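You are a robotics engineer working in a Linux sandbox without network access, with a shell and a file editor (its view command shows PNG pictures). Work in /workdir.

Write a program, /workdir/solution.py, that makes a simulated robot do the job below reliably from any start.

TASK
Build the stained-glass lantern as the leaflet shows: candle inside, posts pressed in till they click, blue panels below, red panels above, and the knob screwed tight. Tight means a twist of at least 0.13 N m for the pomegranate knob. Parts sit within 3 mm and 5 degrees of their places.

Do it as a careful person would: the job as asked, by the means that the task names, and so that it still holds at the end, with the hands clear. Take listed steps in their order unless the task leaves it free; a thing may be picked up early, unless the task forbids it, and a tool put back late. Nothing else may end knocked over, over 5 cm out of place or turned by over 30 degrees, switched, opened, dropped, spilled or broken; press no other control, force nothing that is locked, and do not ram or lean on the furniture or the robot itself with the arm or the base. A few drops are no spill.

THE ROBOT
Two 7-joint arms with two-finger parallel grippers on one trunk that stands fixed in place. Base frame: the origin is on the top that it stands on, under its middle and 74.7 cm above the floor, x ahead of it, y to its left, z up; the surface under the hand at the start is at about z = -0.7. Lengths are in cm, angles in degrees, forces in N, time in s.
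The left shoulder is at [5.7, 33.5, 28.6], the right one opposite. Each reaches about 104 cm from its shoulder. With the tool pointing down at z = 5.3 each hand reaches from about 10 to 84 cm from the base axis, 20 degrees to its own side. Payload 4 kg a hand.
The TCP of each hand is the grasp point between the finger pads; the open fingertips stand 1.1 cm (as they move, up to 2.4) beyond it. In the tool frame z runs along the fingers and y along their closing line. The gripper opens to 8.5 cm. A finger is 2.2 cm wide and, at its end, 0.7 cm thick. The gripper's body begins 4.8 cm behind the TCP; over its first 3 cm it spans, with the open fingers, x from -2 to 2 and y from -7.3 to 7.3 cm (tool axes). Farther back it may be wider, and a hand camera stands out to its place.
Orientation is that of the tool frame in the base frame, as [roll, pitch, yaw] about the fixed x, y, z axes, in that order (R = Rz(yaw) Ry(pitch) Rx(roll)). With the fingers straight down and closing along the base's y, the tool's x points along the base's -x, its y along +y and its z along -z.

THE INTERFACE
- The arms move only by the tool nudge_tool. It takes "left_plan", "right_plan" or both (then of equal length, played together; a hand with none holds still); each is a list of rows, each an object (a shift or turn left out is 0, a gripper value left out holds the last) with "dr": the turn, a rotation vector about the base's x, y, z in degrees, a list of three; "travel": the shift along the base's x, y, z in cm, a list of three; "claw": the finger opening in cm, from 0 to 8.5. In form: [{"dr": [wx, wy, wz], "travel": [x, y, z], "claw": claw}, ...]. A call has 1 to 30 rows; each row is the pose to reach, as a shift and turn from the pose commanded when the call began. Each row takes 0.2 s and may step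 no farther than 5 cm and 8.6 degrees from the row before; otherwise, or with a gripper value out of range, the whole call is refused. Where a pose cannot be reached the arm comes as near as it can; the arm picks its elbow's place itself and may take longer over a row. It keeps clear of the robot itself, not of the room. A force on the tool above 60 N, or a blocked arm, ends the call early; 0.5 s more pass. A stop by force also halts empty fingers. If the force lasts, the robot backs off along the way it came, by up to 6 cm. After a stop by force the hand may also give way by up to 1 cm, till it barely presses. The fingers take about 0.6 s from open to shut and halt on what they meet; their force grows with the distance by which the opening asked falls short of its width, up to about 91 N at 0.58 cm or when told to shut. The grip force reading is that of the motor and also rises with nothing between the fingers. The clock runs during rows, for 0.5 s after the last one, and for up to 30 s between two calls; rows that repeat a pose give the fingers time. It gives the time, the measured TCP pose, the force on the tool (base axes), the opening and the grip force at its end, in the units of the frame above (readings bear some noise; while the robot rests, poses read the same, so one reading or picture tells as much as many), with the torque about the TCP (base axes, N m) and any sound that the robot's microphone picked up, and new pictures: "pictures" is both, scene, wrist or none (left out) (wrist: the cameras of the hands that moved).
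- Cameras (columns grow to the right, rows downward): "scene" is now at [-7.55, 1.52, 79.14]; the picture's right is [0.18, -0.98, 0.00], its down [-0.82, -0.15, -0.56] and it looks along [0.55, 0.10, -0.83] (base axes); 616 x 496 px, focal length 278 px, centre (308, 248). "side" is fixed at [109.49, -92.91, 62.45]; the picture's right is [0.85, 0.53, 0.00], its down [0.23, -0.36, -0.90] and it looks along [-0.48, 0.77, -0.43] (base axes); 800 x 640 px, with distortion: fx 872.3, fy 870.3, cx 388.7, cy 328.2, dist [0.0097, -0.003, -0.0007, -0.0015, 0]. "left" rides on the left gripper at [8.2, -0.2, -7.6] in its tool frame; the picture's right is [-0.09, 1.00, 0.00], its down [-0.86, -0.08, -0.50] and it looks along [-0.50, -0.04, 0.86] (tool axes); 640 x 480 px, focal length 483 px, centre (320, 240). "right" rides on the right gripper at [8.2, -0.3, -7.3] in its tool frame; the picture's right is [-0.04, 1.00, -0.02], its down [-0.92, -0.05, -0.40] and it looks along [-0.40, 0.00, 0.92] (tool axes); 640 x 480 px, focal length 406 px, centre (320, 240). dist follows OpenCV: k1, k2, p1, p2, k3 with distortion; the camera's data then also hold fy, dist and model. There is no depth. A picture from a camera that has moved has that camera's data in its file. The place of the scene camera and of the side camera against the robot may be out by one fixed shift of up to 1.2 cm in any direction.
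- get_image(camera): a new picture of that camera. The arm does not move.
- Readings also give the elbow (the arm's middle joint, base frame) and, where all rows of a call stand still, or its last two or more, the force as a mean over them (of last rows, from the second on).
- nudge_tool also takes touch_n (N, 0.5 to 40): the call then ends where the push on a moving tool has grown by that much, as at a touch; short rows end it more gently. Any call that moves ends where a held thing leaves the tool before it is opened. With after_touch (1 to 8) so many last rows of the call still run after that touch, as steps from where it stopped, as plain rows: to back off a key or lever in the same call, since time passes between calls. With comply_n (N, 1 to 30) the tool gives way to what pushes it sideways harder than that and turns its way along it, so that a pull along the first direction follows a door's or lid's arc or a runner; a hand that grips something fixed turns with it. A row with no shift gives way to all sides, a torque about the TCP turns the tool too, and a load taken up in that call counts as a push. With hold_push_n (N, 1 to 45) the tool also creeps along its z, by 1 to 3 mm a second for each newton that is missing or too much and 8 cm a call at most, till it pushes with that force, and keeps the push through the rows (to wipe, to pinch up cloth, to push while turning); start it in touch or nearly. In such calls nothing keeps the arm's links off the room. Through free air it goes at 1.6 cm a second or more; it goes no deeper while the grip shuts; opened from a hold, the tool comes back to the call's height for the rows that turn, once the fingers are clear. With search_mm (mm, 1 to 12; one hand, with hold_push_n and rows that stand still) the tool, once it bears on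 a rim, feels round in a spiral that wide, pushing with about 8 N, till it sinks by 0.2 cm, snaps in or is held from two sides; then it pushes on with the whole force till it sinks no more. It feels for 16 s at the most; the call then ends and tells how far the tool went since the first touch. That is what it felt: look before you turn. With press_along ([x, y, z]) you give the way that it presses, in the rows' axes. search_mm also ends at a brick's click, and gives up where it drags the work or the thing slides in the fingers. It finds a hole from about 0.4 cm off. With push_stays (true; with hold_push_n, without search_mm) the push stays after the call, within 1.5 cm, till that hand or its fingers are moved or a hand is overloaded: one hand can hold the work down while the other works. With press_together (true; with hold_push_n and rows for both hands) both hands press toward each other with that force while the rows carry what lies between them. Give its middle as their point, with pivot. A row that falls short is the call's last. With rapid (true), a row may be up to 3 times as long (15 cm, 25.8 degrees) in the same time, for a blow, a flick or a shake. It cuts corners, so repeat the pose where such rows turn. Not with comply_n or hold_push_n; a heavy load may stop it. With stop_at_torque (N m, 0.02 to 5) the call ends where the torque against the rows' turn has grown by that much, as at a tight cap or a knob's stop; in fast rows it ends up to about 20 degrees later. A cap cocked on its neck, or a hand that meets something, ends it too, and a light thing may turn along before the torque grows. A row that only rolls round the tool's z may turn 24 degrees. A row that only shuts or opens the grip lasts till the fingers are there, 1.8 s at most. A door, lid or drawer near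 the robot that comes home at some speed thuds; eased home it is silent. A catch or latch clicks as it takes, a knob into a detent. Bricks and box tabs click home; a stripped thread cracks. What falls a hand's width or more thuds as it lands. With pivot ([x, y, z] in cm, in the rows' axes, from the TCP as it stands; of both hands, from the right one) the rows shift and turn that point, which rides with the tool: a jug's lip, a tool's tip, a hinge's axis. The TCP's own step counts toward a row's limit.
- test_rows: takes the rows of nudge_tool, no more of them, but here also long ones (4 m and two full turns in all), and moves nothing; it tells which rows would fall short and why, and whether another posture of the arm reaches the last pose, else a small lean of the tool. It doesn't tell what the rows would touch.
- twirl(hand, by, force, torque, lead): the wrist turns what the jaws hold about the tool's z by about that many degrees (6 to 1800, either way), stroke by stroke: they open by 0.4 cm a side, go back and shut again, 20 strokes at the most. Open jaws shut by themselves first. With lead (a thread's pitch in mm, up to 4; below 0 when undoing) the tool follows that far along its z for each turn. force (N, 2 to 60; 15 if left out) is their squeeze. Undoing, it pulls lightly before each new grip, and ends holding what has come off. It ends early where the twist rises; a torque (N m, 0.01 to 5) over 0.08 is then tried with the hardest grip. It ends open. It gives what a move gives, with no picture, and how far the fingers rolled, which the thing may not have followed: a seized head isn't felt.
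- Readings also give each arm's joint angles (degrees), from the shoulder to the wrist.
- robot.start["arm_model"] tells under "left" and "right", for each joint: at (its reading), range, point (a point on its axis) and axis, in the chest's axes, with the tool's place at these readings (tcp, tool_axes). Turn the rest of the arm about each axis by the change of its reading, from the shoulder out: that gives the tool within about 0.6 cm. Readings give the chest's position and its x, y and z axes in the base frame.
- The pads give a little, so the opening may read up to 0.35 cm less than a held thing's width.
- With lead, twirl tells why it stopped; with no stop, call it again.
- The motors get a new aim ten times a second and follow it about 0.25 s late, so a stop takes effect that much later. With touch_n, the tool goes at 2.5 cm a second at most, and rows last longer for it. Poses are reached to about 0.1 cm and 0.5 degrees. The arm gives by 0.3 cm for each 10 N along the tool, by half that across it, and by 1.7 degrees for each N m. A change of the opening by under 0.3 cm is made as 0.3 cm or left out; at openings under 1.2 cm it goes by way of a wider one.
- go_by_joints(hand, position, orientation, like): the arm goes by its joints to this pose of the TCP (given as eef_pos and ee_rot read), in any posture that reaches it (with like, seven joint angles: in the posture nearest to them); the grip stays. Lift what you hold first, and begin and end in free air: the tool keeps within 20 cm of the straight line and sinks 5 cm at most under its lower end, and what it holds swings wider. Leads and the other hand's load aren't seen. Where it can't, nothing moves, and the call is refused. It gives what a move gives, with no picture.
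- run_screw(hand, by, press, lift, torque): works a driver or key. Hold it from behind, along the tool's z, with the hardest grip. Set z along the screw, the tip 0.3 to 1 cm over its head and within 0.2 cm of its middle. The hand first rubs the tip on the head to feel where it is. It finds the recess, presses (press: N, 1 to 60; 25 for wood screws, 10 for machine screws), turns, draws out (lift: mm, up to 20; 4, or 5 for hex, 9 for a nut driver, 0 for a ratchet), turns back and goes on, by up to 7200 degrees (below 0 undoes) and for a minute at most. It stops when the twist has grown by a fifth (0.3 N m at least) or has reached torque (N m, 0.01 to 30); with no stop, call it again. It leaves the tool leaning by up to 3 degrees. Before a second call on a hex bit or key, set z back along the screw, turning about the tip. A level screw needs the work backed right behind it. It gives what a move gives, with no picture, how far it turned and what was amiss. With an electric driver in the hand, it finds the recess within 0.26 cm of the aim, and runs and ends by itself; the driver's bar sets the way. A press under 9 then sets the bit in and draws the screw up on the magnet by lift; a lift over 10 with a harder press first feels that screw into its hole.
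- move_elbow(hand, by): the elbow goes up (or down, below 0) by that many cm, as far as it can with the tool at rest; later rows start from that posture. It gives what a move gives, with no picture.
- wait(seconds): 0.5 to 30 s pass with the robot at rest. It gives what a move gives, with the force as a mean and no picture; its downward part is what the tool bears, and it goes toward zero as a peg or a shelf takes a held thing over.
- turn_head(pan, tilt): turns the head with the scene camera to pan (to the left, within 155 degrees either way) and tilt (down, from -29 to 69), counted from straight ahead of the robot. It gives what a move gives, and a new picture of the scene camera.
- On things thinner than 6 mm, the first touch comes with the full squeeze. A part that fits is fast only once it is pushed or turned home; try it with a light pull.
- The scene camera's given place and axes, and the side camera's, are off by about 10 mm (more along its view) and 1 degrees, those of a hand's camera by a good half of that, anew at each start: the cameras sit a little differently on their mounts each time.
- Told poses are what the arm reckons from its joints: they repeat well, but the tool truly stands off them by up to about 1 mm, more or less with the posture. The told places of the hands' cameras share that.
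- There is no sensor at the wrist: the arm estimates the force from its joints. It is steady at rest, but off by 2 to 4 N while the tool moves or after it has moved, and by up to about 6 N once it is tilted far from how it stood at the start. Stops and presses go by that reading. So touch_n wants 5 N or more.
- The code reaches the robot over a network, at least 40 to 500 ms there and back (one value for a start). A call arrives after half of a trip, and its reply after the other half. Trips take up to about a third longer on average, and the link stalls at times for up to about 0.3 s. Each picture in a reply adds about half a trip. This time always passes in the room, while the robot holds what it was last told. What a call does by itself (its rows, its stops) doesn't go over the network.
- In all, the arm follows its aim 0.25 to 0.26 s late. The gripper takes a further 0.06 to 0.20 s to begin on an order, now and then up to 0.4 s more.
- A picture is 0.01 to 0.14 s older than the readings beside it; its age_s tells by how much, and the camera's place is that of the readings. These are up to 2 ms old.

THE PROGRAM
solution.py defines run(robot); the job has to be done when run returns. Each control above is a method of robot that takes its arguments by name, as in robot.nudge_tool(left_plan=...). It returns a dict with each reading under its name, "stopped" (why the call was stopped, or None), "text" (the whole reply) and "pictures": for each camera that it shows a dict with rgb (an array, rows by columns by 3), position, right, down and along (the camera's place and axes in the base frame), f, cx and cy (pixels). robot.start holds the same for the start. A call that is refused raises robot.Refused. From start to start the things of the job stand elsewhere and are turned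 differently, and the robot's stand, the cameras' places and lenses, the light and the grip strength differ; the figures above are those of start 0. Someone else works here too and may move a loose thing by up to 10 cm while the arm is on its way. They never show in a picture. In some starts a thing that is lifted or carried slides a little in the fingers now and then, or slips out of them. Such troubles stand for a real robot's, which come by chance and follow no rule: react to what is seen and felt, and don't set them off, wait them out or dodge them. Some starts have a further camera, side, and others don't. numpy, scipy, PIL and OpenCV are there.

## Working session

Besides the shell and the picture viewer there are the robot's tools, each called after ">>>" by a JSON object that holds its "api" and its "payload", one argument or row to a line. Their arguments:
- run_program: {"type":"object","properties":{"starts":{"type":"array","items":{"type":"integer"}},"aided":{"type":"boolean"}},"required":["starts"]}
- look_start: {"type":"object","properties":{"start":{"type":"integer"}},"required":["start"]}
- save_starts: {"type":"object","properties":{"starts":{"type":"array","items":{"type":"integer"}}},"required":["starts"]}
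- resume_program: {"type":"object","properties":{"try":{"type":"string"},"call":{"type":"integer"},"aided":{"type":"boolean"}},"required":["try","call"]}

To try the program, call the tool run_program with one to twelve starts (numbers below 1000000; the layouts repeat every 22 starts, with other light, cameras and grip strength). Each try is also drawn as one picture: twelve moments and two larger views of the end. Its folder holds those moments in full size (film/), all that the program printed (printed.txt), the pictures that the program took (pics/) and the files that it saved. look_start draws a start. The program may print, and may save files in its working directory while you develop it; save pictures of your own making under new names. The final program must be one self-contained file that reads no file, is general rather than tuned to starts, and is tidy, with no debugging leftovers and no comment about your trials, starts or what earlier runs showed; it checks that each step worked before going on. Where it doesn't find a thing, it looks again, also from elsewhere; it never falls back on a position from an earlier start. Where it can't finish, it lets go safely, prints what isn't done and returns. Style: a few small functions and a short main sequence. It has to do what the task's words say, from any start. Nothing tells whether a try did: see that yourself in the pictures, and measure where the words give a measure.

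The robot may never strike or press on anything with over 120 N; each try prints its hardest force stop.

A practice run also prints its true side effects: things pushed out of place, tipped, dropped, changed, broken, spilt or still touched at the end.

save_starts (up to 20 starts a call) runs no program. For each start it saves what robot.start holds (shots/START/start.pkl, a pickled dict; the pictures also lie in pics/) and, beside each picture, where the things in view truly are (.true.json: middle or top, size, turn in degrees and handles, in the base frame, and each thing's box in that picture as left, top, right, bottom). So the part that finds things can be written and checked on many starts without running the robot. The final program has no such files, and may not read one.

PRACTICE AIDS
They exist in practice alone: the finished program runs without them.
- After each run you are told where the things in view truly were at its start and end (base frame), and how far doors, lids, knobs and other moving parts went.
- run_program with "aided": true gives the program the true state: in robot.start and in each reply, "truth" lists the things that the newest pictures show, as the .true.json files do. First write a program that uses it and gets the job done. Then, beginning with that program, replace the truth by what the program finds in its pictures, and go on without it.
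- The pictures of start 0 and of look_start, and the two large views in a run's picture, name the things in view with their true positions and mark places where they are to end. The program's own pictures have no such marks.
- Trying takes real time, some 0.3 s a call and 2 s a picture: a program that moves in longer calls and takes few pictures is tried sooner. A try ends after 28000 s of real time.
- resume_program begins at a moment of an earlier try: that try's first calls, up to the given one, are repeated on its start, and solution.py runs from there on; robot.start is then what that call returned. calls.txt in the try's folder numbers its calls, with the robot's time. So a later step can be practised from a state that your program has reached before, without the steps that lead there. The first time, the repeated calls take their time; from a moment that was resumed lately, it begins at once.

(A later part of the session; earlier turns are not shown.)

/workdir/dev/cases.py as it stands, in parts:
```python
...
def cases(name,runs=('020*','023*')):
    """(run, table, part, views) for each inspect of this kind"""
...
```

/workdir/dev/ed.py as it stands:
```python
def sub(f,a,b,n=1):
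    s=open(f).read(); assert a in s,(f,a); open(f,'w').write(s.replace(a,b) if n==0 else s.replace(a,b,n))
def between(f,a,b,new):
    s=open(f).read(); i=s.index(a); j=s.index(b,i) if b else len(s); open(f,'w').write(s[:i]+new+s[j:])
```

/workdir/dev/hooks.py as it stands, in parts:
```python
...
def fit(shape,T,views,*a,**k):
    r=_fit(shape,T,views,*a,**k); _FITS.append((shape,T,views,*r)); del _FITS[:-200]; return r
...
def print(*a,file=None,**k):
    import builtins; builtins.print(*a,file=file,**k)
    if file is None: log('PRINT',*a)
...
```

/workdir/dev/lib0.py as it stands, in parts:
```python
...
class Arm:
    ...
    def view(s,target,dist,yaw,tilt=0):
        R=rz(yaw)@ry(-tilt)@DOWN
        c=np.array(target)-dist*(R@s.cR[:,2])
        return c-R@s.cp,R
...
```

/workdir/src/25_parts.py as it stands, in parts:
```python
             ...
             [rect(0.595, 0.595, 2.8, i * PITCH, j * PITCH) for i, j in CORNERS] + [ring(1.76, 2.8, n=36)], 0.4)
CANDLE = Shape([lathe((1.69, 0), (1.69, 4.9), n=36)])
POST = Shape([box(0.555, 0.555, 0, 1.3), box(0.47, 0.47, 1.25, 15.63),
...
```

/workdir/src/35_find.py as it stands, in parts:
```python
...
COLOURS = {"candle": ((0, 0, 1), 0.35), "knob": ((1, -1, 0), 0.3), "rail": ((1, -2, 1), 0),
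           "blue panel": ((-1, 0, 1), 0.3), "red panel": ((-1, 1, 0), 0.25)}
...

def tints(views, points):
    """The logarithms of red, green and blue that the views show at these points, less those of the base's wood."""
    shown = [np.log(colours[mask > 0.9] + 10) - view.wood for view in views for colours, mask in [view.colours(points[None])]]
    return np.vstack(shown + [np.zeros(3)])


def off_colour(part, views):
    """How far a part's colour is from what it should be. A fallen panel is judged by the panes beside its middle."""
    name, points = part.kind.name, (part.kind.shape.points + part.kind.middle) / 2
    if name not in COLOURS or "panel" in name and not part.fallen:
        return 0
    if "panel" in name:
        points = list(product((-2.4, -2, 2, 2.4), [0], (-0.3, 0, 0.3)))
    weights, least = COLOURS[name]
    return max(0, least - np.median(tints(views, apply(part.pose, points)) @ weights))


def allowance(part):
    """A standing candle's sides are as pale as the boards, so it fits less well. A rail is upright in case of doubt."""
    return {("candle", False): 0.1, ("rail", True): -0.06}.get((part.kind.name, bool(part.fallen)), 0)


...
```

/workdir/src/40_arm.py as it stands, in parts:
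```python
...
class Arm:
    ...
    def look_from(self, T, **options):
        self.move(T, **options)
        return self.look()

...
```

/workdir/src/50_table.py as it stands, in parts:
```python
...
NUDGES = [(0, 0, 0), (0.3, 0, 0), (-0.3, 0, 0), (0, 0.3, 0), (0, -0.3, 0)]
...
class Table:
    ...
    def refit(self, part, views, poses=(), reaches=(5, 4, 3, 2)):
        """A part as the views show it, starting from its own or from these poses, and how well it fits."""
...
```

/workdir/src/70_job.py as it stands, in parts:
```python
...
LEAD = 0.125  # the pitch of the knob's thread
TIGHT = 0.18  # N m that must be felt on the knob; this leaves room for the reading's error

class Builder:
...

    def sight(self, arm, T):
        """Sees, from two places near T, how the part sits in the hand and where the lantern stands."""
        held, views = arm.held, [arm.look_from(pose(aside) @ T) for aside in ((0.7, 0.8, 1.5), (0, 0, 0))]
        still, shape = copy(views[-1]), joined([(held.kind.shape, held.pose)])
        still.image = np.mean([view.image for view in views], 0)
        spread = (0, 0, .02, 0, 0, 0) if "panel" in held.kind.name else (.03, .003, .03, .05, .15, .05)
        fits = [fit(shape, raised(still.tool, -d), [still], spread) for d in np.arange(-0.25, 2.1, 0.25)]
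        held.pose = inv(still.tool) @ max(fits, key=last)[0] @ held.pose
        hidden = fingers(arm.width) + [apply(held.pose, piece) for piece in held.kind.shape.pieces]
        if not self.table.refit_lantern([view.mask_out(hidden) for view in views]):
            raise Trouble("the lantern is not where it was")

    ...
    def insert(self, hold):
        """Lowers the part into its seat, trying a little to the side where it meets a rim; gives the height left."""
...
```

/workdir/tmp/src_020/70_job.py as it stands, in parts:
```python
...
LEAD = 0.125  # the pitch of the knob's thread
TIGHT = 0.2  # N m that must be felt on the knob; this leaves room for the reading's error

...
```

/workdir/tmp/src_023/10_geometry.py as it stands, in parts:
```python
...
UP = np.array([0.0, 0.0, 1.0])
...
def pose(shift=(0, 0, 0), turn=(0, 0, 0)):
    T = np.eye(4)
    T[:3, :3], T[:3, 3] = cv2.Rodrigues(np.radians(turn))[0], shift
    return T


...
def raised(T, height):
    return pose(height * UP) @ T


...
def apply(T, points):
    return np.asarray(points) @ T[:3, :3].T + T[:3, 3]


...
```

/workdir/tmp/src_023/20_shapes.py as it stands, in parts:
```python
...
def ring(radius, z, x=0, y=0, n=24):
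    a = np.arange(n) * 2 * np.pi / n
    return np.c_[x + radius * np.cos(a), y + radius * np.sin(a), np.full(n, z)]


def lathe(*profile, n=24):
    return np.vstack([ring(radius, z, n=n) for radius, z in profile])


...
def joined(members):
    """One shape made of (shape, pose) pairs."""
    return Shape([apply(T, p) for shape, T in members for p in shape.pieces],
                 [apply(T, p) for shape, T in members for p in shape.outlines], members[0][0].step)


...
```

View /tmp/m.png

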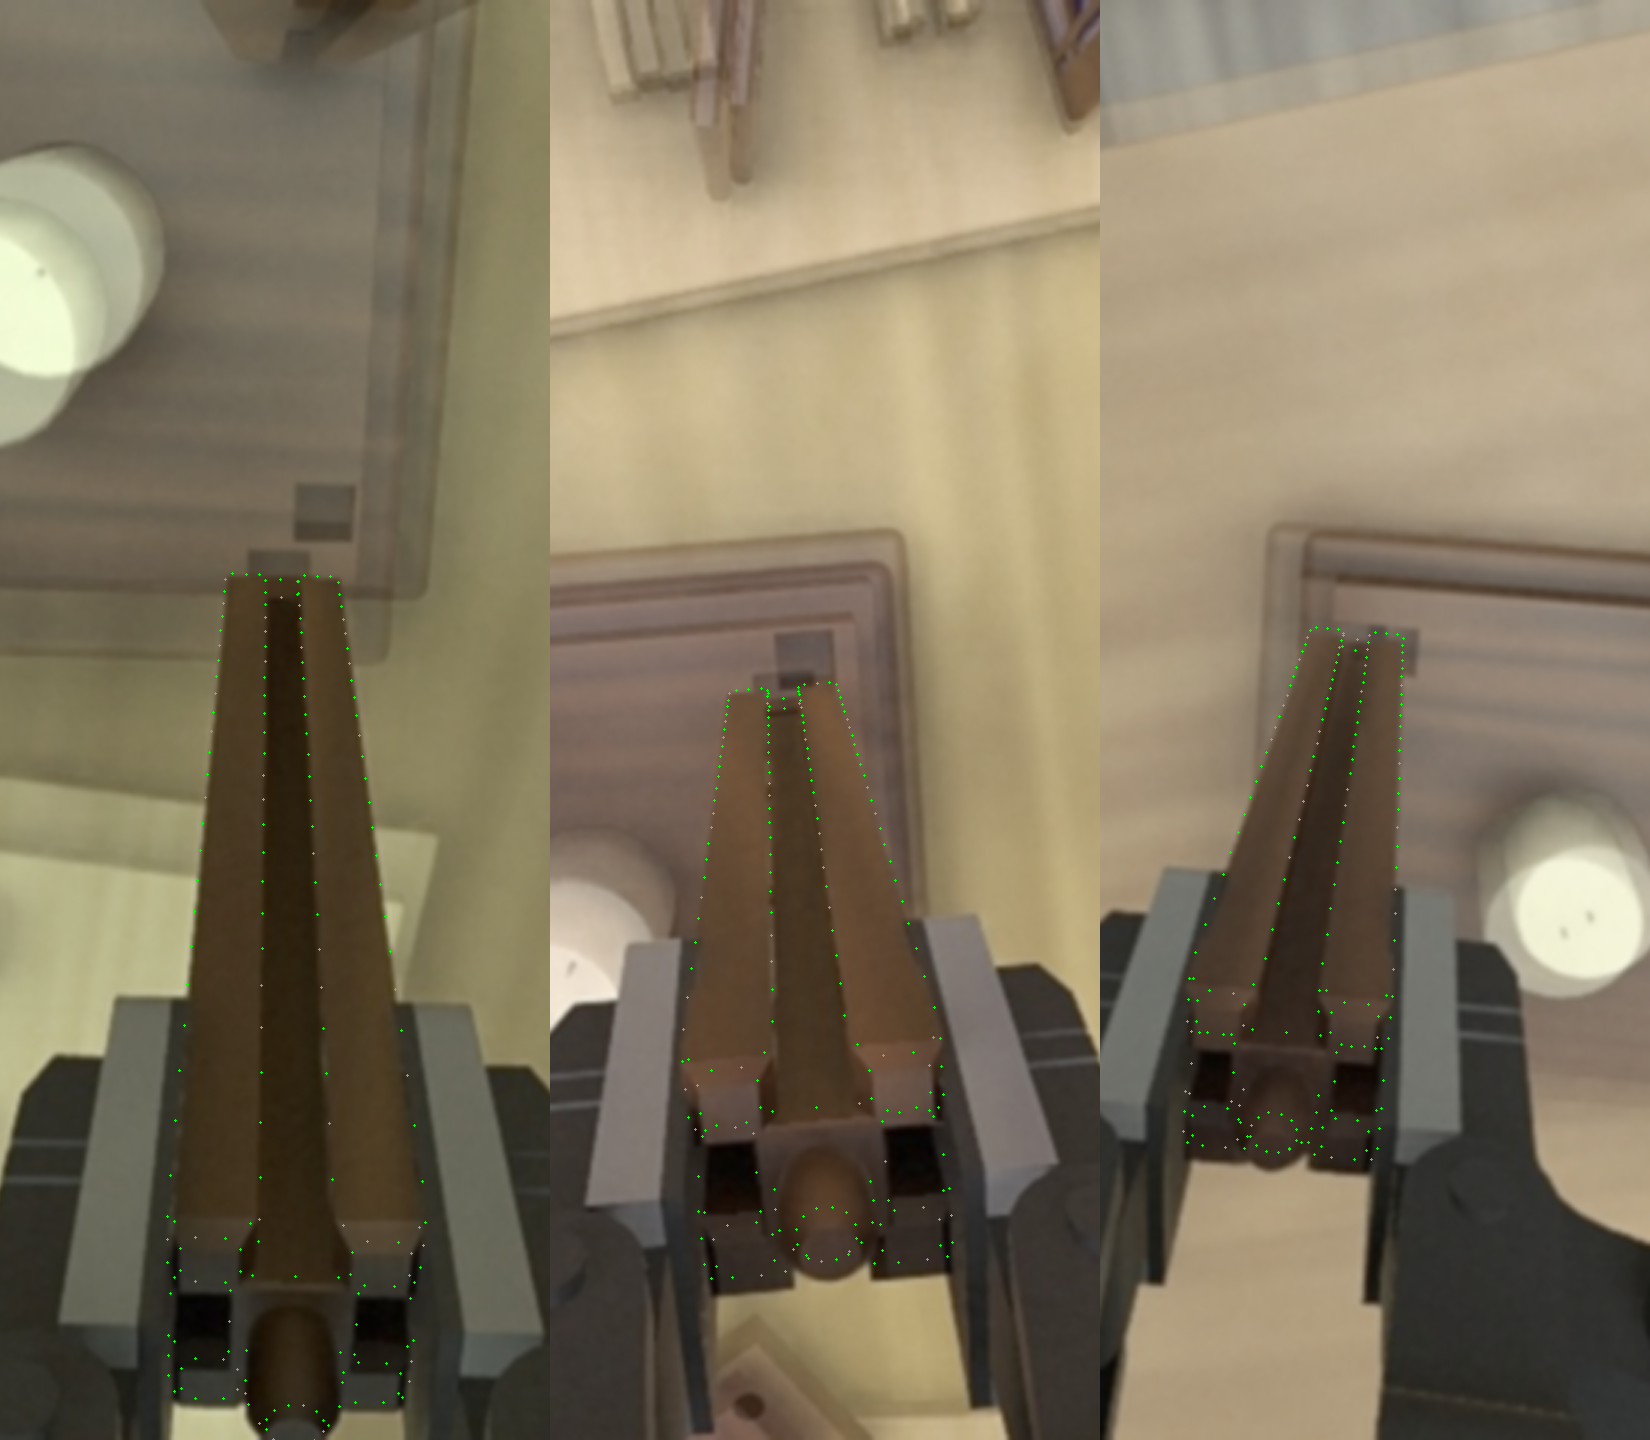

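```bash
cd /workdir && export OMP_NUM_THREADS=1 OPENBLAS_NUM_THREADS=1 && cat > tmp/e.py <<'E'
import sys; sys.path.insert(0,'dev')
from ed import *
sub('src/25_parts.py','lathe((1.69, 0), (1.69, 4.9), n=36)','lathe((1.59, 0), (1.69, 0.1), (1.69, 4.8), (1.59, 4.9), n=36)')
f='src/35_find.py'
between(f,'def off_colour','def allowance','''def off_colour(part, views):
    """How far a part's colour is from what it should be."""
    name, points = part.kind.name, (part.points + apply(part.pose, part.kind.middle)) / 2
    if name not in COLOURS or "panel" in name and not part.fallen:
        return 0
    if "panel" in name:  # the panes beside its middle
        points = apply(part.pose, list(product((-2.4, -2, 2, 2.4), [0], (-0.3, 0, 0.3))))
    if name == "candle":  # its sides take on the colour of the ground
        points[:, 2] = part.points[:, 2].max()
    weights, least = COLOURS[name]
    return max(0, least - np.median(tints(views, points) @ weights))


''')
f='src/70_job.py'
between(f,'    def sight','        hidden = fingers','''    def sight(self, arm, T):
        """Sees, from two places near T, how the part sits in the hand and where the lantern stands."""
        held, views = arm.held, [arm.look_from(pose(aside) @ T) for aside in ((0.7, 0.8, 1.5), (0, 0, 0))]
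        held.pose = slip(held, views) @ held.pose
''')
sub('src/35_find.py','def tints(','''def slip(held, views):
    """How a part has moved in the hand that took the views. It may have slid down, and a post may have swung."""
    still, shape = copy(views[-1]), joined([(held.kind.shape, held.pose)])
    still.image = np.mean([view.image for view in views], 0)
    spread = (0, 0, .02, 0, 0, 0) if "panel" in held.kind.name else (.03, .003, .03, .05, .15, .05)
    fits = [fit(shape, raised(still.tool, -d), [still], spread) for d in np.arange(-0.25, 2.1, 0.25)]
    for angle in np.arange(-12, 12.1, 1.5) if held.kind.name == "post" else ():
        T, score = fit(shape, still.tool @ pose(UP, (0, angle, 0)) @ pose(-UP), [still], spread)
        fits.append((T, score - 0.06))
    return inv(still.tool) @ max(fits, key=last)[0]


def tints(''')
sub(f,'TIGHT = 0.18','TIGHT = 0.2')
E
python tmp/e.py; cat > tmp/c.py <<'E'
import sys; sys.path.insert(0,'dev')
from cases import *
for R,t,p,V in cases('candle',('023*','024*','025*')):
    s,sc=t.refit(p,V,[pose(d)@p.pose for d in NUDGES],(8,6,4,3,2)); P=(s.points + apply(s.pose, s.kind.middle)) / 2; P[:,2]=s.points[:,2].max()
    f=[t.refit(p,V,[pose(d)@pose(e)@p.pose for d in NUDGES],(8,6,4,3,2))[1] for e in ring(4,0,n=4)]
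    print(R,'%.2f blue %.2f'%(sc,np.median(tints(V,P),0)[2]),np.round(f,2))
E
python tmp/c.py & python dev/det5.py 38; python dev/det5.py 27; wait; ./build.sh
```

```text
023_start44:92 0.80 blue 0.59 [-0.32 -0.44 -0.32 -0.29]
023_start44:144 0.74 blue 0.67 [-0.21 -0.38 -0.36 -0.18]
023_start49:82 0.75 blue 0.57 [-0.34 -0.26 -0.02 -0.17]
023_start50:216 0.58 blue 0.51 [-0.35 -0.19  0.2   0.17]
023_start50:328 0.55 blue 0.28 [-0.28  0.18  0.01  0.09]
023_start61:80 0.71 blue 0.56 [ 0.07 -0.09 -0.16 -0.12]
024_start46:80 0.76 blue 0.44 [-0.06 -0.01 -0.13 -0.04]
024_start47:81 0.79 blue 0.60 [-0.34 -0.25 -0.33 -0.22]
024_start53:92 0.79 blue 0.58 [ 0.07 -0.08 -0.07  0.06]
024_start54:80 0.74 blue 0.67 [ 0.21 -0.11 -0.08  0.25]
024_start63:79 0.60 blue 0.70 [-0.   -0.15  0.09  0.09]
024_start63:133 0.69 blue 0.61 [ 0.02  0.12 -0.37 -0.02]
024_start65:83 0.76 blue 0.42 [-0.02 -0.31 -0.23 -0.11]
025_start48:77 0.59 blue 0.57 [-0.2   0.06  0.14  0.03]
025_start48:184 0.63 blue 0.58 [-0.95 -0.04  0.18  0.16]
025_start51:80 0.70 blue 0.80 [ 0.27 -0.32 -0.13  0.22]
025_start51:133 0.68 blue 0.76 [ 0.13 -0.33 -0.2   0.15]
38 21 [[18.2, -1.9], [44.4, 36.4], [52.6, -19.5]] 55s 
27 21 [[20.7, -3.7], [49.9, 23.5], [50.5, -35.9]] 78s [('red lattice panel', 0, 'red panel', '0.30', 0, '0.02')]
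```

>>> {"api": "run_program", "payload": {
  "starts": [55,56,57,59,60,62,64,83],
  "aided": true
}}

```text
start 55: the program ran to its end; ended at 1551 s after 622 calls; force stops 0; side effects: none; picture: runs/026_start55/film.png
truly, at the start (base frame, cm): lantern base middle [55.9, -13.3, 1.1], turned -7.0 degrees; lantern candle middle [42.9, 16.8, 3.0], turned 34.0 degrees; blue lattice panel middle [42.0, -43.2, 3.9], turned -100.0 degrees; red lattice panel middle [56.7, -32.4, 3.9], turned 81.0 degrees; cross rail middle [41.1, -32.0, 1.0], turned 93.0 degrees; blue lattice panel middle [58.4, -46.1, 3.9], turned 80.0 degrees; red lattice panel middle [53.0, -45.1, 3.9], turned -100.0 degrees; cross rail middle [24.2, -38.0, 0.2], turned 107.0 degrees; blue lattice panel middle [48.5, -30.3, 3.9], turned -96.0 degrees; red lattice panel middle [60.9, -32.8, 3.9], turned 79.0 degrees; cross rail middle [29.7, -51.0, 0.2], turned 174.0 degrees; blue lattice panel middle [47.5, -44.1, 3.9], turned -100.0 degrees; red lattice panel middle [44.4, -29.8, 3.9], turned 80.0 degrees; cross rail middle [39.3, -41.6, 1.0], turned 86.0 degrees; top frame middle [59.9, 8.7, 1.0], turned 153.0 degrees; lantern roof middle [61.6, 28.7, 3.6], turned 72.0 degrees
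truly, at the end (base frame, cm): lantern base middle [56.0, -13.2, 1.1], turned -17.0 degrees; lantern candle middle [56.0, -13.2, 3.6], turned -102.0 degrees; blue lattice panel middle [57.5, -8.2, 6.1], turned 163.0 degrees; red lattice panel middle [51.0, -11.7, 14.2], turned 73.0 degrees; cross rail middle [54.4, -18.2, 10.1], turned 163.0 degrees; blue lattice panel middle [60.9, -14.7, 6.1], turned 73.0 degrees; red lattice panel middle [57.4, -8.2, 14.2], turned 163.0 degrees; cross rail middle [51.0, -11.7, 10.1], turned -106.0 degrees; blue lattice panel middle [51.0, -11.7, 6.1], turned -107.0 degrees; red lattice panel middle [60.9, -14.6, 14.2], turned 73.0 degrees; cross rail middle [60.9, -14.6, 10.1], turned -107.0 degrees; blue lattice panel middle [54.5, -18.1, 6.1], turned 163.0 degrees; red lattice panel middle [54.5, -18.1, 14.2], turned -17.0 degrees; cross rail middle [57.4, -8.2, 10.1], turned -17.0 degrees; top frame middle [56.0, -13.2, 18.4], turned 163.0 degrees; lantern roof middle [56.0, -13.2, 21.5], turned -18.0 degrees
The lantern is built.
calls 622 wall 2262

start 56: the program ran to its end; ended at 1407 s after 593 calls; force stops 0; side effects: none; picture: runs/026_start56/film.png
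truly, at the start (base frame, cm): lantern base middle [58.1, -2.5, 0.8], turned -33.0 degrees; lantern candle middle [34.5, 18.0, 1.9], turned -19.0 degrees; blue lattice panel middle [57.4, -38.2, 3.6], turned -81.0 degrees; red lattice panel middle [66.4, -36.9, 3.6], turned -73.0 degrees; cross rail middle [44.9, -37.9, 0.7], turned -52.0 degrees; blue lattice panel middle [62.2, -22.0, 3.6], turned -75.0 degrees; red lattice panel middle [61.7, -38.1, 3.6], turned -77.0 degrees; cross rail middle [25.2, -31.7, -0.1], turned -168.0 degrees; blue lattice panel middle [66.2, -23.1, 3.6], turned 99.0 degrees; red lattice panel middle [56.8, -23.2, 3.6], turned -89.0 degrees; cross rail middle [43.0, -48.4, 0.7], turned 19.0 degrees; blue lattice panel middle [47.7, -27.7, 3.6], turned 92.0 degrees; red lattice panel middle [51.9, -39.2, 3.6], turned -81.0 degrees; cross rail middle [33.5, -23.4, -0.1], turned -87.0 degrees; top frame middle [64.1, 21.0, 0.8], turned 95.0 degrees; lantern roof middle [58.2, 40.8, 3.3], turned 59.0 degrees
truly, at the end (base frame, cm): lantern base middle [46.2, -3.9, 0.8], turned -46.0 degrees; lantern candle middle [46.2, -3.9, 3.3], turned -59.0 degrees; blue lattice panel middle [42.6, -0.1, 5.8], turned 44.0 degrees; red lattice panel middle [49.9, -0.4, 14.0], turned -46.0 degrees; cross rail middle [49.9, -0.3, 9.9], turned -46.0 degrees; blue lattice panel middle [42.5, -7.5, 5.8], turned 134.0 degrees; red lattice panel middle [42.5, -7.5, 14.0], turned -46.0 degrees; cross rail middle [42.6, -0.2, 9.9], turned -136.0 degrees; blue lattice panel middle [49.9, -0.3, 5.8], turned -46.0 degrees; red lattice panel middle [42.6, -0.2, 14.0], turned -136.0 degrees; cross rail middle [49.8, -7.6, 9.9], turned 44.0 degrees; blue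 lattice panel middle [49.7, -7.7, 5.8], turned 44.0 degrees; red lattice panel middle [49.8, -7.6, 14.0], turned 44.0 degrees; cross rail middle [42.5, -7.6, 9.9], turned -46.0 degrees; top frame middle [46.2, -3.9, 18.2], turned 43.0 degrees; lantern roof middle [46.2, -3.9, 21.3], turned -47.0 degrees
The lantern is built.
calls 593 wall 2232

start 57: the program ran to its end; ended at 1921 s after 840 calls; force stops 0; side effects: none; picture: runs/026_start57/film.png
truly, at the start (base frame, cm): lantern base middle [55.4, 2.6, 0.4], turned -171.0 degrees; lantern candle middle [47.8, 26.6, 2.2], turned -56.0 degrees; blue lattice panel middle [73.0, -19.6, 3.1], turned -85.0 degrees; red lattice panel middle [74.0, -32.4, 3.1], turned -85.0 degrees; cross rail middle [53.3, -30.6, 0.3], turned -130.0 degrees; blue lattice panel middle [66.3, -20.2, 3.1], turned -85.0 degrees; red lattice panel middle [62.5, -20.5, 3.1], turned -85.0 degrees; cross rail middle [48.9, -37.6, 0.3], turned -85.0 degrees; blue lattice panel middle [68.7, -32.8, 3.1], turned -85.0 degrees; red lattice panel middle [55.2, -21.5, 3.1], turned 81.0 degrees; cross rail middle [28.7, -27.2, -0.4], turned -138.0 degrees; blue lattice panel middle [63.5, -33.2, 3.1], turned 95.0 degrees; red lattice panel middle [59.8, -33.5, 3.1], turned -79.0 degrees; cross rail middle [43.2, -20.2, -0.4], turned -86.0 degrees; top frame middle [65.6, 25.7, 0.4], turned 2.0 degrees; lantern roof middle [67.3, 41.9, 2.8], turned 133.0 degrees
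truly, at the end (base frame, cm): lantern base middle [51.9, -0.1, 0.4], turned 159.0 degrees; lantern candle middle [51.9, -0.1, 2.8], turned -71.0 degrees; blue lattice panel middle [56.5, -1.8, 5.1], turned -111.0 degrees; red lattice panel middle [50.2, -4.7, 12.9], turned 159.0 degrees; cross rail middle [50.2, -4.7, 9.0], turned 160.0 degrees; blue lattice panel middle [50.2, -4.7, 5.1], turned 160.0 degrees; red lattice panel middle [53.6, 4.5, 12.9], turned 159.0 degrees; cross rail middle [56.5, -1.8, 9.0], turned 70.0 degrees; blue lattice panel middle [53.7, 4.5, 5.1], turned 159.0 degrees; red lattice panel middle [47.3, 1.6, 12.9], turned 70.0 degrees; cross rail middle [53.7, 4.5, 9.0], turned 159.0 degrees; blue lattice panel middle [47.3, 1.6, 5.1], turned 69.0 degrees; red lattice panel middle [56.5, -1.8, 12.9], turned 70.0 degrees; cross rail middle [47.3, 1.6, 9.0], turned -111.0 degrees; top frame middle [51.9, -0.1, 16.9], turned -111.0 degrees; lantern roof middle [51.9, -0.1, 19.8], turned 68.0 degrees
Looking again: a part slipped from the right hand
Looking again: a part slipped from the right hand
Looking again: a part slipped from the right hand
Looking again: the roof does not sit in its place
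The lantern is built.
calls 840 wall 2795

start 59: the program ran to its end; ended at 2198 s after 809 calls; force stops 0; side effects: none; picture: runs/026_start59/film.png
truly, at the start (base frame, cm): lantern base middle [46.9, -8.5, 1.1], turned 79.0 degrees; lantern candle middle [43.5, 30.2, 3.0], turned 73.0 degrees; blue lattice panel middle [49.2, -41.6, 3.9], turned -95.0 degrees; red lattice panel middle [60.2, -42.5, 3.9], turned -95.0 degrees; cross rail middle [43.9, -29.0, 1.0], turned -66.0 degrees; blue lattice panel middle [65.8, -43.0, 3.9], turned -95.0 degrees; red lattice panel middle [63.4, -27.9, 3.9], turned -99.0 degrees; cross rail middle [35.6, -29.5, 0.3], turned -101.0 degrees; blue lattice panel middle [57.1, -29.0, 3.9], turned -92.0 degrees; red lattice panel middle [52.5, -26.8, 3.9], turned -100.0 degrees; cross rail middle [30.0, -43.7, 0.3], turned -20.0 degrees; blue lattice panel middle [52.4, -42.1, 3.9], turned -83.0 degrees; red lattice panel middle [66.9, -29.5, 3.9], turned -95.0 degrees; cross rail middle [39.2, -50.2, 0.3], turned 166.0 degrees; top frame middle [69.8, 15.3, 1.1], turned 108.0 degrees; lantern roof middle [66.0, 34.1, 3.7], turned 70.0 degrees
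truly, at the end (base frame, cm): lantern base middle [46.9, -8.5, 1.1], turned 79.0 degrees; lantern candle middle [47.0, -8.5, 3.6], turned -3.0 degrees; blue lattice panel middle [52.0, -9.4, 6.1], turned 79.0 degrees; red lattice panel middle [60.2, -42.5, 3.9], turned -95.0 degrees; cross rail middle [42.1, 12.1, 1.0], turned 90.0 degrees; blue lattice panel middle [57.2, -29.7, 2.2], turned -95.0 degrees; red lattice panel middle [42.0, -40.0, 3.9], turned -180.0 degrees; cross rail middle [35.6, -29.5, 0.3], turned -101.0 degrees; blue lattice panel middle [56.2, -28.9, 2.1], turned -96.0 degrees; red lattice panel middle [46.0, -24.5, 0.7], turned -95.0 degrees; cross rail middle [30.0, -43.7, 0.3], turned -20.0 degrees; blue lattice panel middle [47.9, -3.4, 6.1], turned -11.0 degrees; red lattice panel middle [66.9, -29.6, 3.9], turned -95.0 degrees; cross rail middle [39.2, -50.2, 0.3], turned 166.0 degrees; top frame middle [69.8, 15.3, 1.1], turned 108.0 degrees; lantern roof middle [66.0, 34.1, 3.7], turned 70.0 degrees
Looking again: a part slipped from the right hand
Looking again: the hand missed the blue panel
Looking again: the blue panel is not where it was
Looking again: no blue panel is found where a hand can take it
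Looking again: the blue panel is not where it was
Looking again: no blue panel is found where a hand can take it
Looking again: no blue panel is found where a hand can take it
Looking again: no blue panel is found where a hand can take it
Looking again: no blue panel is found where a hand can take it
Looking again: no blue panel is found where a hand can take it
Looking again: no blue panel is found where a hand can take it
Not done: blue panel, rail, red panel, frame, roof, knob
calls 809 wall 3237

start 60: the program ran to its end; ended at 1800 s after 677 calls; force stops 0; side effects: none; picture: runs/026_start60/film.png
truly, at the start (base frame, cm): lantern base middle [53.8, 8.3, 1.3], turned -34.0 degrees; lantern candle middle [35.2, 25.7, 3.2], turned 19.0 degrees; blue lattice panel middle [66.5, -10.1, 4.1], turned -78.0 degrees; red lattice panel middle [53.9, -12.6, 4.1], turned 93.0 degrees; cross rail middle [44.3, -12.5, 1.2], turned 121.0 degrees; blue lattice panel middle [47.3, -25.7, 4.1], turned 87.0 degrees; red lattice panel middle [61.0, -11.6, 4.1], turned 95.0 degrees; cross rail middle [31.4, -22.0, 0.4], turned 109.0 degrees; blue lattice panel middle [65.7, -25.6, 4.1], turned 93.0 degrees; red lattice panel middle [55.8, -25.6, 4.1], turned -87.0 degrees; cross rail middle [42.6, -21.5, 1.2], turned -53.0 degrees; blue lattice panel middle [48.3, -12.9, 4.1], turned -87.0 degrees; red lattice panel middle [62.0, -25.1, 4.1], turned -82.0 degrees; cross rail middle [37.3, -30.0, 1.2], turned 75.0 degrees; top frame middle [54.2, 32.3, 1.2], turned -80.0 degrees; lantern roof middle [49.0, 50.7, 3.8], turned -114.0 degrees
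truly, at the end (base frame, cm): lantern base middle [45.6, 9.2, 1.3], turned -41.0 degrees; lantern candle middle [45.6, 9.2, 3.8], turned 81.0 degrees; blue lattice panel middle [49.1, 13.1, 6.3], turned 139.0 degrees; red lattice panel middle [49.1, 13.1, 14.4], turned -42.0 degrees; cross rail middle [49.6, 5.8, 10.4], turned 49.0 degrees; blue lattice panel middle [42.2, 5.3, 6.3], turned -41.0 degrees; red lattice panel middle [49.6, 5.8, 14.4], turned 49.0 degrees; cross rail middle [42.2, 5.3, 10.4], turned 139.0 degrees; blue lattice panel middle [41.7, 12.7, 6.3], turned 49.0 degrees; red lattice panel middle [41.7, 12.6, 14.4], turned -132.0 degrees; cross rail middle [49.1, 13.1, 10.4], turned -41.0 degrees; blue lattice panel middle [49.6, 5.8, 6.3], turned -131.0 degrees; red lattice panel middle [42.2, 5.3, 14.4], turned 139.0 degrees; cross rail middle [41.8, 12.6, 10.4], turned 48.0 degrees; top frame middle [45.6, 9.2, 18.7], turned -132.0 degrees; lantern roof middle [45.6, 9.2, 21.8], turned -133.0 degrees
Looking again: the hand met something on its way to the base
The lantern is built.
calls 677 wall 2681

start 62: the program ran to its end; ended at 1346 s after 577 calls; force stops 0; side effects: none; picture: runs/026_start62/film.png
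truly, at the start (base frame, cm): lantern base middle [56.0, -0.1, 0.9], turned -180.0 degrees; lantern candle middle [39.7, 31.2, 2.7], turned 20.0 degrees; blue lattice panel middle [68.5, -18.5, 3.5], turned -89.0 degrees; red lattice panel middle [63.1, -18.6, 3.5], turned -89.0 degrees; cross rail middle [39.0, -20.9, 0.0], turned -101.0 degrees; blue lattice panel middle [68.6, -31.5, 3.5], turned -89.0 degrees; red lattice panel middle [55.5, -19.8, 3.5], turned 95.0 degrees; cross rail middle [39.0, -39.6, 0.0], turned -95.0 degrees; blue lattice panel middle [63.3, -31.6, 3.5], turned 91.0 degrees; red lattice panel middle [50.5, -17.5, 3.5], turned -85.0 degrees; cross rail middle [48.8, -42.5, 0.0], turned 165.0 degrees; blue lattice panel middle [59.9, -30.7, 3.5], turned -93.0 degrees; red lattice panel middle [54.3, -31.3, 3.5], turned -82.0 degrees; cross rail middle [37.1, -32.1, 0.4], turned 178.0 degrees; top frame middle [60.3, 25.8, 0.8], turned -44.0 degrees; lantern roof middle [63.6, 43.8, 3.3], turned 59.0 degrees
truly, at the end (base frame, cm): lantern base middle [50.1, 2.0, 0.9], turned 159.0 degrees; lantern candle middle [50.1, 2.0, 3.3], turned -31.0 degrees; blue lattice panel middle [51.9, 6.7, 5.7], turned 159.0 degrees; red lattice panel middle [51.9, 6.7, 13.5], turned 159.0 degrees; cross rail middle [48.4, -2.7, 9.6], turned 159.0 degrees; blue lattice panel middle [54.8, 0.2, 5.7], turned -111.0 degrees; red lattice panel middle [54.8, 0.2, 13.5], turned 69.0 degrees; cross rail middle [45.4, 3.7, 9.6], turned 69.0 degrees; blue lattice panel middle [48.3, -2.7, 5.7], turned -21.0 degrees; red lattice panel middle [48.3, -2.7, 13.5], turned 159.0 degrees; cross rail middle [54.8, 0.2, 9.6], turned -111.0 degrees; blue lattice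 panel middle [45.4, 3.7, 5.7], turned -111.0 degrees; red lattice panel middle [45.4, 3.7, 13.5], turned 69.0 degrees; cross rail middle [51.9, 6.6, 9.6], turned 159.0 degrees; top frame middle [50.1, 2.0, 17.6], turned -22.0 degrees; lantern roof middle [50.1, 2.0, 20.6], turned -23.0 degrees
The lantern is built.
calls 577 wall 2115

start 64: the program ran to its end; ended at 1377 s after 596 calls; force stops 0; side effects: none; picture: runs/026_start64/film.png
truly, at the start (base frame, cm): lantern base middle [42.0, -4.4, 1.1], turned -83.0 degrees; lantern candle middle [37.8, 23.9, 2.9], turned 180.0 degrees; blue lattice panel middle [52.5, -39.1, 3.7], turned -90.0 degrees; red lattice panel middle [58.8, -25.2, 3.7], turned 95.0 degrees; cross rail middle [43.4, -37.2, 1.0], turned -61.0 degrees; blue lattice panel middle [68.0, -36.0, 3.7], turned 97.0 degrees; red lattice panel middle [47.2, -26.8, 3.7], turned 84.0 degrees; cross rail middle [27.1, -46.7, 0.2], turned -31.0 degrees; blue lattice panel middle [57.7, -37.9, 3.7], turned -79.0 degrees; red lattice panel middle [56.1, -26.3, 3.7], turned 98.0 degrees; cross rail middle [28.1, -32.4, 0.2], turned -43.0 degrees; blue lattice panel middle [63.0, -36.9, 3.7], turned -89.0 degrees; red lattice panel middle [66.8, -24.5, 3.7], turned -90.0 degrees; cross rail middle [44.1, -45.9, 1.0], turned -112.0 degrees; top frame middle [56.9, 13.9, 1.0], turned -43.0 degrees; lantern roof middle [61.4, 38.6, 3.5], turned 179.0 degrees
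truly, at the end (base frame, cm): lantern base middle [42.0, -4.4, 1.1], turned -86.0 degrees; lantern candle middle [42.0, -4.4, 3.4], turned 176.0 degrees; blue lattice panel middle [41.6, 0.4, 5.8], turned 4.0 degrees; red lattice panel middle [42.4, -9.3, 13.4], turned 5.0 degrees; cross rail middle [41.6, 0.4, 9.6], turned 4.0 degrees; blue lattice panel middle [42.3, -9.3, 5.8], turned -176.0 degrees; red lattice panel middle [46.9, -4.0, 13.4], turned 94.0 degrees; cross rail middle [37.2, -4.8, 9.6], turned 94.0 degrees; blue lattice panel middle [37.2, -4.8, 5.8], turned 94.0 degrees; red lattice panel middle [37.2, -4.8, 13.4], turned 94.0 degrees; cross rail middle [46.9, -4.1, 9.6], turned 94.0 degrees; blue lattice panel middle [46.9, -4.1, 5.8], turned -86.0 degrees; red lattice panel middle [41.7, 0.4, 13.4], turned -176.0 degrees; cross rail middle [42.4, -9.3, 9.6], turned -176.0 degrees; top frame middle [42.0, -4.4, 17.4], turned -86.0 degrees; lantern roof middle [42.0, -4.4, 20.3], turned 93.0 degrees
The lantern is built.
calls 596 wall 2111

start 83: the program ran to its end; ended at 1912 s after 767 calls; force stops 0; side effects: none; picture: runs/026_start83/film.png
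truly, at the start (base frame, cm): lantern base middle [50.3, 0.5, 1.2], turned -159.0 degrees; lantern candle middle [30.7, 34.8, 3.0], turned 84.0 degrees; blue lattice panel middle [66.9, -22.5, 3.8], turned -93.0 degrees; red lattice panel middle [65.0, -34.1, 3.8], turned -111.0 degrees; cross rail middle [34.7, -20.8, 0.3], turned -141.0 degrees; blue lattice panel middle [53.1, -32.9, 3.8], turned -88.0 degrees; red lattice panel middle [61.7, -22.7, 3.8], turned -93.0 degrees; cross rail middle [48.5, -43.4, 0.3], turned 8.0 degrees; blue lattice panel middle [56.5, -22.6, 3.8], turned -95.0 degrees; red lattice panel middle [57.7, -33.6, 3.8], turned -95.0 degrees; cross rail middle [42.9, -33.6, 1.1], turned -133.0 degrees; blue lattice panel middle [50.9, -18.3, 3.8], turned -99.0 degrees; red lattice panel middle [61.8, -34.6, 3.8], turned -96.0 degrees; cross rail middle [20.3, -25.7, 0.3], turned -157.0 degrees; top frame middle [53.8, 25.7, 1.1], turned -167.0 degrees; lantern roof middle [57.0, 40.0, 3.6], turned -100.0 degrees
truly, at the end (base frame, cm): lantern base middle [50.1, 0.7, 1.2], turned -164.0 degrees; lantern candle middle [50.2, 0.7, 3.5], turned 108.0 degrees; blue lattice panel middle [51.5, -4.0, 5.9], turned -164.0 degrees; red lattice panel middle [45.4, -0.7, 13.7], turned 106.0 degrees; cross rail middle [51.5, -4.1, 9.8], turned -164.0 degrees; blue lattice panel middle [48.7, 5.4, 5.9], turned -164.0 degrees; red lattice panel middle [54.9, 2.0, 13.7], turned -74.0 degrees; cross rail middle [45.4, -0.6, 9.8], turned 106.0 degrees; blue lattice panel middle [45.4, -0.7, 5.9], turned -74.0 degrees; red lattice panel middle [51.5, -4.1, 13.7], turned -164.0 degrees; cross rail middle [54.9, 2.0, 9.8], turned -74.0 degrees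; blue lattice panel middle [54.9, 2.0, 5.9], turned -74.0 degrees; red lattice panel middle [48.7, 5.5, 13.7], turned -164.0 degrees; cross rail middle [48.7, 5.4, 9.8], turned -164.0 degrees; top frame middle [50.1, 0.7, 17.7], turned 105.0 degrees; lantern roof middle [50.1, 0.7, 20.6], turned -166.0 degrees
Looking again: the post is not where it was
Looking again: a part slipped from the right hand
Looking again: a part slipped from the left hand
The lantern is built.
calls 767 wall 2742
```

```bash
cd /workdir && ls && wc -l src/*.py && ls runs | tail -20 && ls runs/026_start59 | head -30 && grep -E "plan |TROUBLE in adv|review" runs/026_start59/log.txt | sed -E 's/review \[[0-9, ]+\]/review/' | cut -c1-260
```

```text
__pycache__
build.sh
dev
pics
runs
shots
solution.py
src
start0
tmp
tools_montage.py
   79 src/10_geometry.py
  139 src/20_shapes.py
  119 src/25_parts.py
  105 src/30_vision.py
   96 src/35_find.py
   29 src/37_heights.py
  147 src/40_arm.py
   72 src/45_calibrate.py
  202 src/50_table.py
  170 src/60_plan.py
  306 src/70_job.py
 1464 total
023_start44
023_start49
023_start50
023_start61
024_start46
024_start47
024_start53
024_start54
024_start63
024_start65
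025_start48
025_start51
026_start55
026_start56
026_start57
026_start59
026_start60
026_start62
026_start64
026_start83
calls.txt
film
film.png
log.txt
o075_inspect.jpg
o077_inspect.jpg
o084_sight.jpg
o086_sight.jpg
o092_check_seat.jpg
o094_check_seat.jpg
o096_inspect.jpg
o098_inspect.jpg
o105_sight.jpg
o107_sight.jpg
o115_check_seat.jpg
o117_check_seat.jpg
o119_inspect.jpg
o121_inspect.jpg
o128_sight.jpg
o130_sight.jpg
o138_check_seat.jpg
o140_check_seat.jpg
o142_inspect.jpg
o144_inspect.jpg
o151_sight.jpg
o153_sight.jpg
o161_check_seat.jpg
o163_check_seat.jpg
o165_inspect.jpg
o167_inspect.jpg
 77  471   plan left candle SEAT grasp [0.00 0.00 5.01] y180.0 t0.0 open 5.6 from [43.55 30.25 0.43] y-145.5 t0.0 to [46.92 -8.50 1.00] y138.8 t0.0
 98  525   plan left post SEAT grasp [0.32 0.00 16.00] y180.0 t10.0 open 4.0 from [52.87 10.13 0.43] y-175.7 t0.0 to [50.96 -14.64 1.30] y168.8 t0.0
121  591   plan left post SEAT grasp [0.00 0.00 15.93] y180.0 t0.0 open 4.0 from [53.21 30.95 0.43] y175.1 t0.0 to [52.96 -4.46 1.30] y168.8 t0.0
144  659   plan left post SEAT grasp [0.00 0.00 15.93] y180.0 t0.0 open 4.0 from [52.98 17.07 0.43] y-179.6 t0.0 to [40.83 -12.62 1.30] y78.9 t0.0
167  726   plan left post SEAT grasp [0.00 0.00 15.93] y180.0 t0.0 open 4.0 from [53.08 24.01 0.43] y178.6 t0.0 to [42.92 -2.41 1.30] y169.0 t0.0
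191  790   plan right blue panel SEAT grasp [0.00 0.00 4.59] y180.0 t0.0 open 2.5 from [65.72 -42.87 3.89] y-94.7 t0.0 to [51.99 -9.50 6.08] y-101.0 t0.0
198  807   TROUBLE in advance a part slipped from the right hand
239 1008   review missing {} base [46.87 -8.40 -0.33] y79.2 t0.0 [('red panel', '[49.07 -26.43 1.69] y85.9 t72.1'), ('blue panel', '[57.21 -29.60 2.17] y84.8 t64.8'), ('blue panel', '[64.27 12.22 4.36] y107.8 t35.9')]
247 1047   plan right blue panel SEAT grasp [0.00 0.00 4.59] y180.0 t0.0 open 1.3 from [49.20 -41.52 3.89] y85.2 t0.0 to [51.95 -9.38 6.08] y-100.8 t0.0
270 1111   plan right blue panel SEAT grasp [0.00 0.00 4.59] y180.0 t0.0 open 2.5 from [52.39 -42.04 3.89] y97.5 t0.0 to [47.77 -3.36 6.08] y169.3 t0.0
293 1180   plan left blue panel SEAT grasp [0.00 0.00 4.59] y180.0 t0.0 open 2.5 from [64.20 12.16 5.34] y108.4 t32.4 to [45.86 -13.48 6.08] y169.2 t0.0
298 1190   TROUBLE in advance the hand missed the blue panel
339 1331   review missing {} base [46.90 -8.48 -0.33] y79.2 t0.0 [('blue panel', '[47.36 -0.54 5.14] y169.1 t4.1')]
344 1362   TROUBLE in advance the blue panel is not where it was
385 1514   review missing {} base [46.86 -8.41 -0.33] y79.1 t0.0 [('blue panel', '[56.88 -29.63 2.07] y84.8 t64.9')]
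389 1548   plan right red panel RELAY grasp [0.00 0.00 4.07] y180.0 t0.0 open 2.5 from [63.37 -27.85 3.89] y-98.8 t0.0 to [42.00 -40.00 3.89] y180.0 t0.0
401 1588   plan right rail RELAY grasp [1.25 0.00 2.10] y180.0 t10.0 open 2.0 from [43.97 -28.90 1.02] y113.9 t0.0 to [42.00 12.00 1.02] y-90.0 t0.0
414 1630   plan right red panel SLIDE grasp [-0.01 2.86 0.99] y-90.0 t71.0 open 1.5 from [49.00 -26.02 1.76] y87.2 t71.0 to [49.12 -23.52 1.55] y85.9 t81.2
423 1661   plan right red panel SLIDE grasp [-0.04 2.90 0.86] y-90.0 t73.5 open 1.5 from [49.12 -23.63 1.65] y87.7 t73.5 to [49.08 -24.63 1.61] y87.3 t76.0
437 1703   plan right red panel SLIDE grasp [-0.02 2.90 0.85] y-90.0 t73.8 open 1.5 from [48.96 -24.63 1.62] y87.7 t73.8 to [45.96 -24.52 1.14] y87.8 t81.6
442 1723   TROUBLE in advance no blue panel is found where a hand can take it
483 1871   review missing {} base [46.89 -8.39 -0.33] y79.1 t0.0 [('blue panel', '[57.21 -29.59 2.15] y85.1 t64.4'), ('blue panel', '[64.25 12.44 4.13] y111.4 t34.8')]
488 1906   TROUBLE in advance the blue panel is not where it was
529 2054   review missing {'blue panel': 1} base [46.91 -8.47 -0.33] y79.3 t0.0 []
557 2207   review missing {} base [46.87 -8.40 -0.33] y79.2 t0.0 [('blue panel', '[56.98 -29.58 1.69] y85.5 t84.5')]
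557 2208   TROUBLE in advance no blue panel is found where a hand can take it
597 2385   review missing {} base [46.88 -8.38 -0.33] y79.2 t0.0 [('blue panel', '[57.18 -29.57 2.21] y85.1 t66.7'), ('blue panel', '[56.99 -29.56 1.41] y85.4 t89.2')]
601 2416   TROUBLE in advance no blue panel is found where a hand can take it
642 2564   review missing {} base [46.88 -8.39 -0.33] y79.2 t0.0 [('blue panel', '[57.03 -29.58 1.94] y85.1 t79.2')]
642 2565   TROUBLE in advance no blue panel is found where a hand can take it
683 2743   review missing {'blue panel': 1} base [46.87 -8.39 -0.33] y79.2 t0.0 [('blue panel', '[57.20 -29.60 2.16] y84.7 t65.2')]
712 2866   review missing {} base [46.90 -8.47 -0.33] y79.2 t0.0 [('blue panel', '[56.99 -29.61 1.25] y85.7 t85.9')]
720 2903   TROUBLE in advance no blue panel is found where a hand can take it
761 3034   review missing {} base [46.87 -8.39 -0.33] y79.2 t0.0 [('blue panel', '[57.00 -29.56 1.16] y85.0 t82.6')]
768 3071   TROUBLE in advance no blue panel is found where a hand can take it
808 3214   review missing {} base [46.87 -8.38 -0.33] y79.2 t0.0 [('blue panel', '[56.98 -29.58 1.66] y85.4 t84.8')]
808 3214   TROUBLE in advance no blue panel is found where a hand can take it
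```

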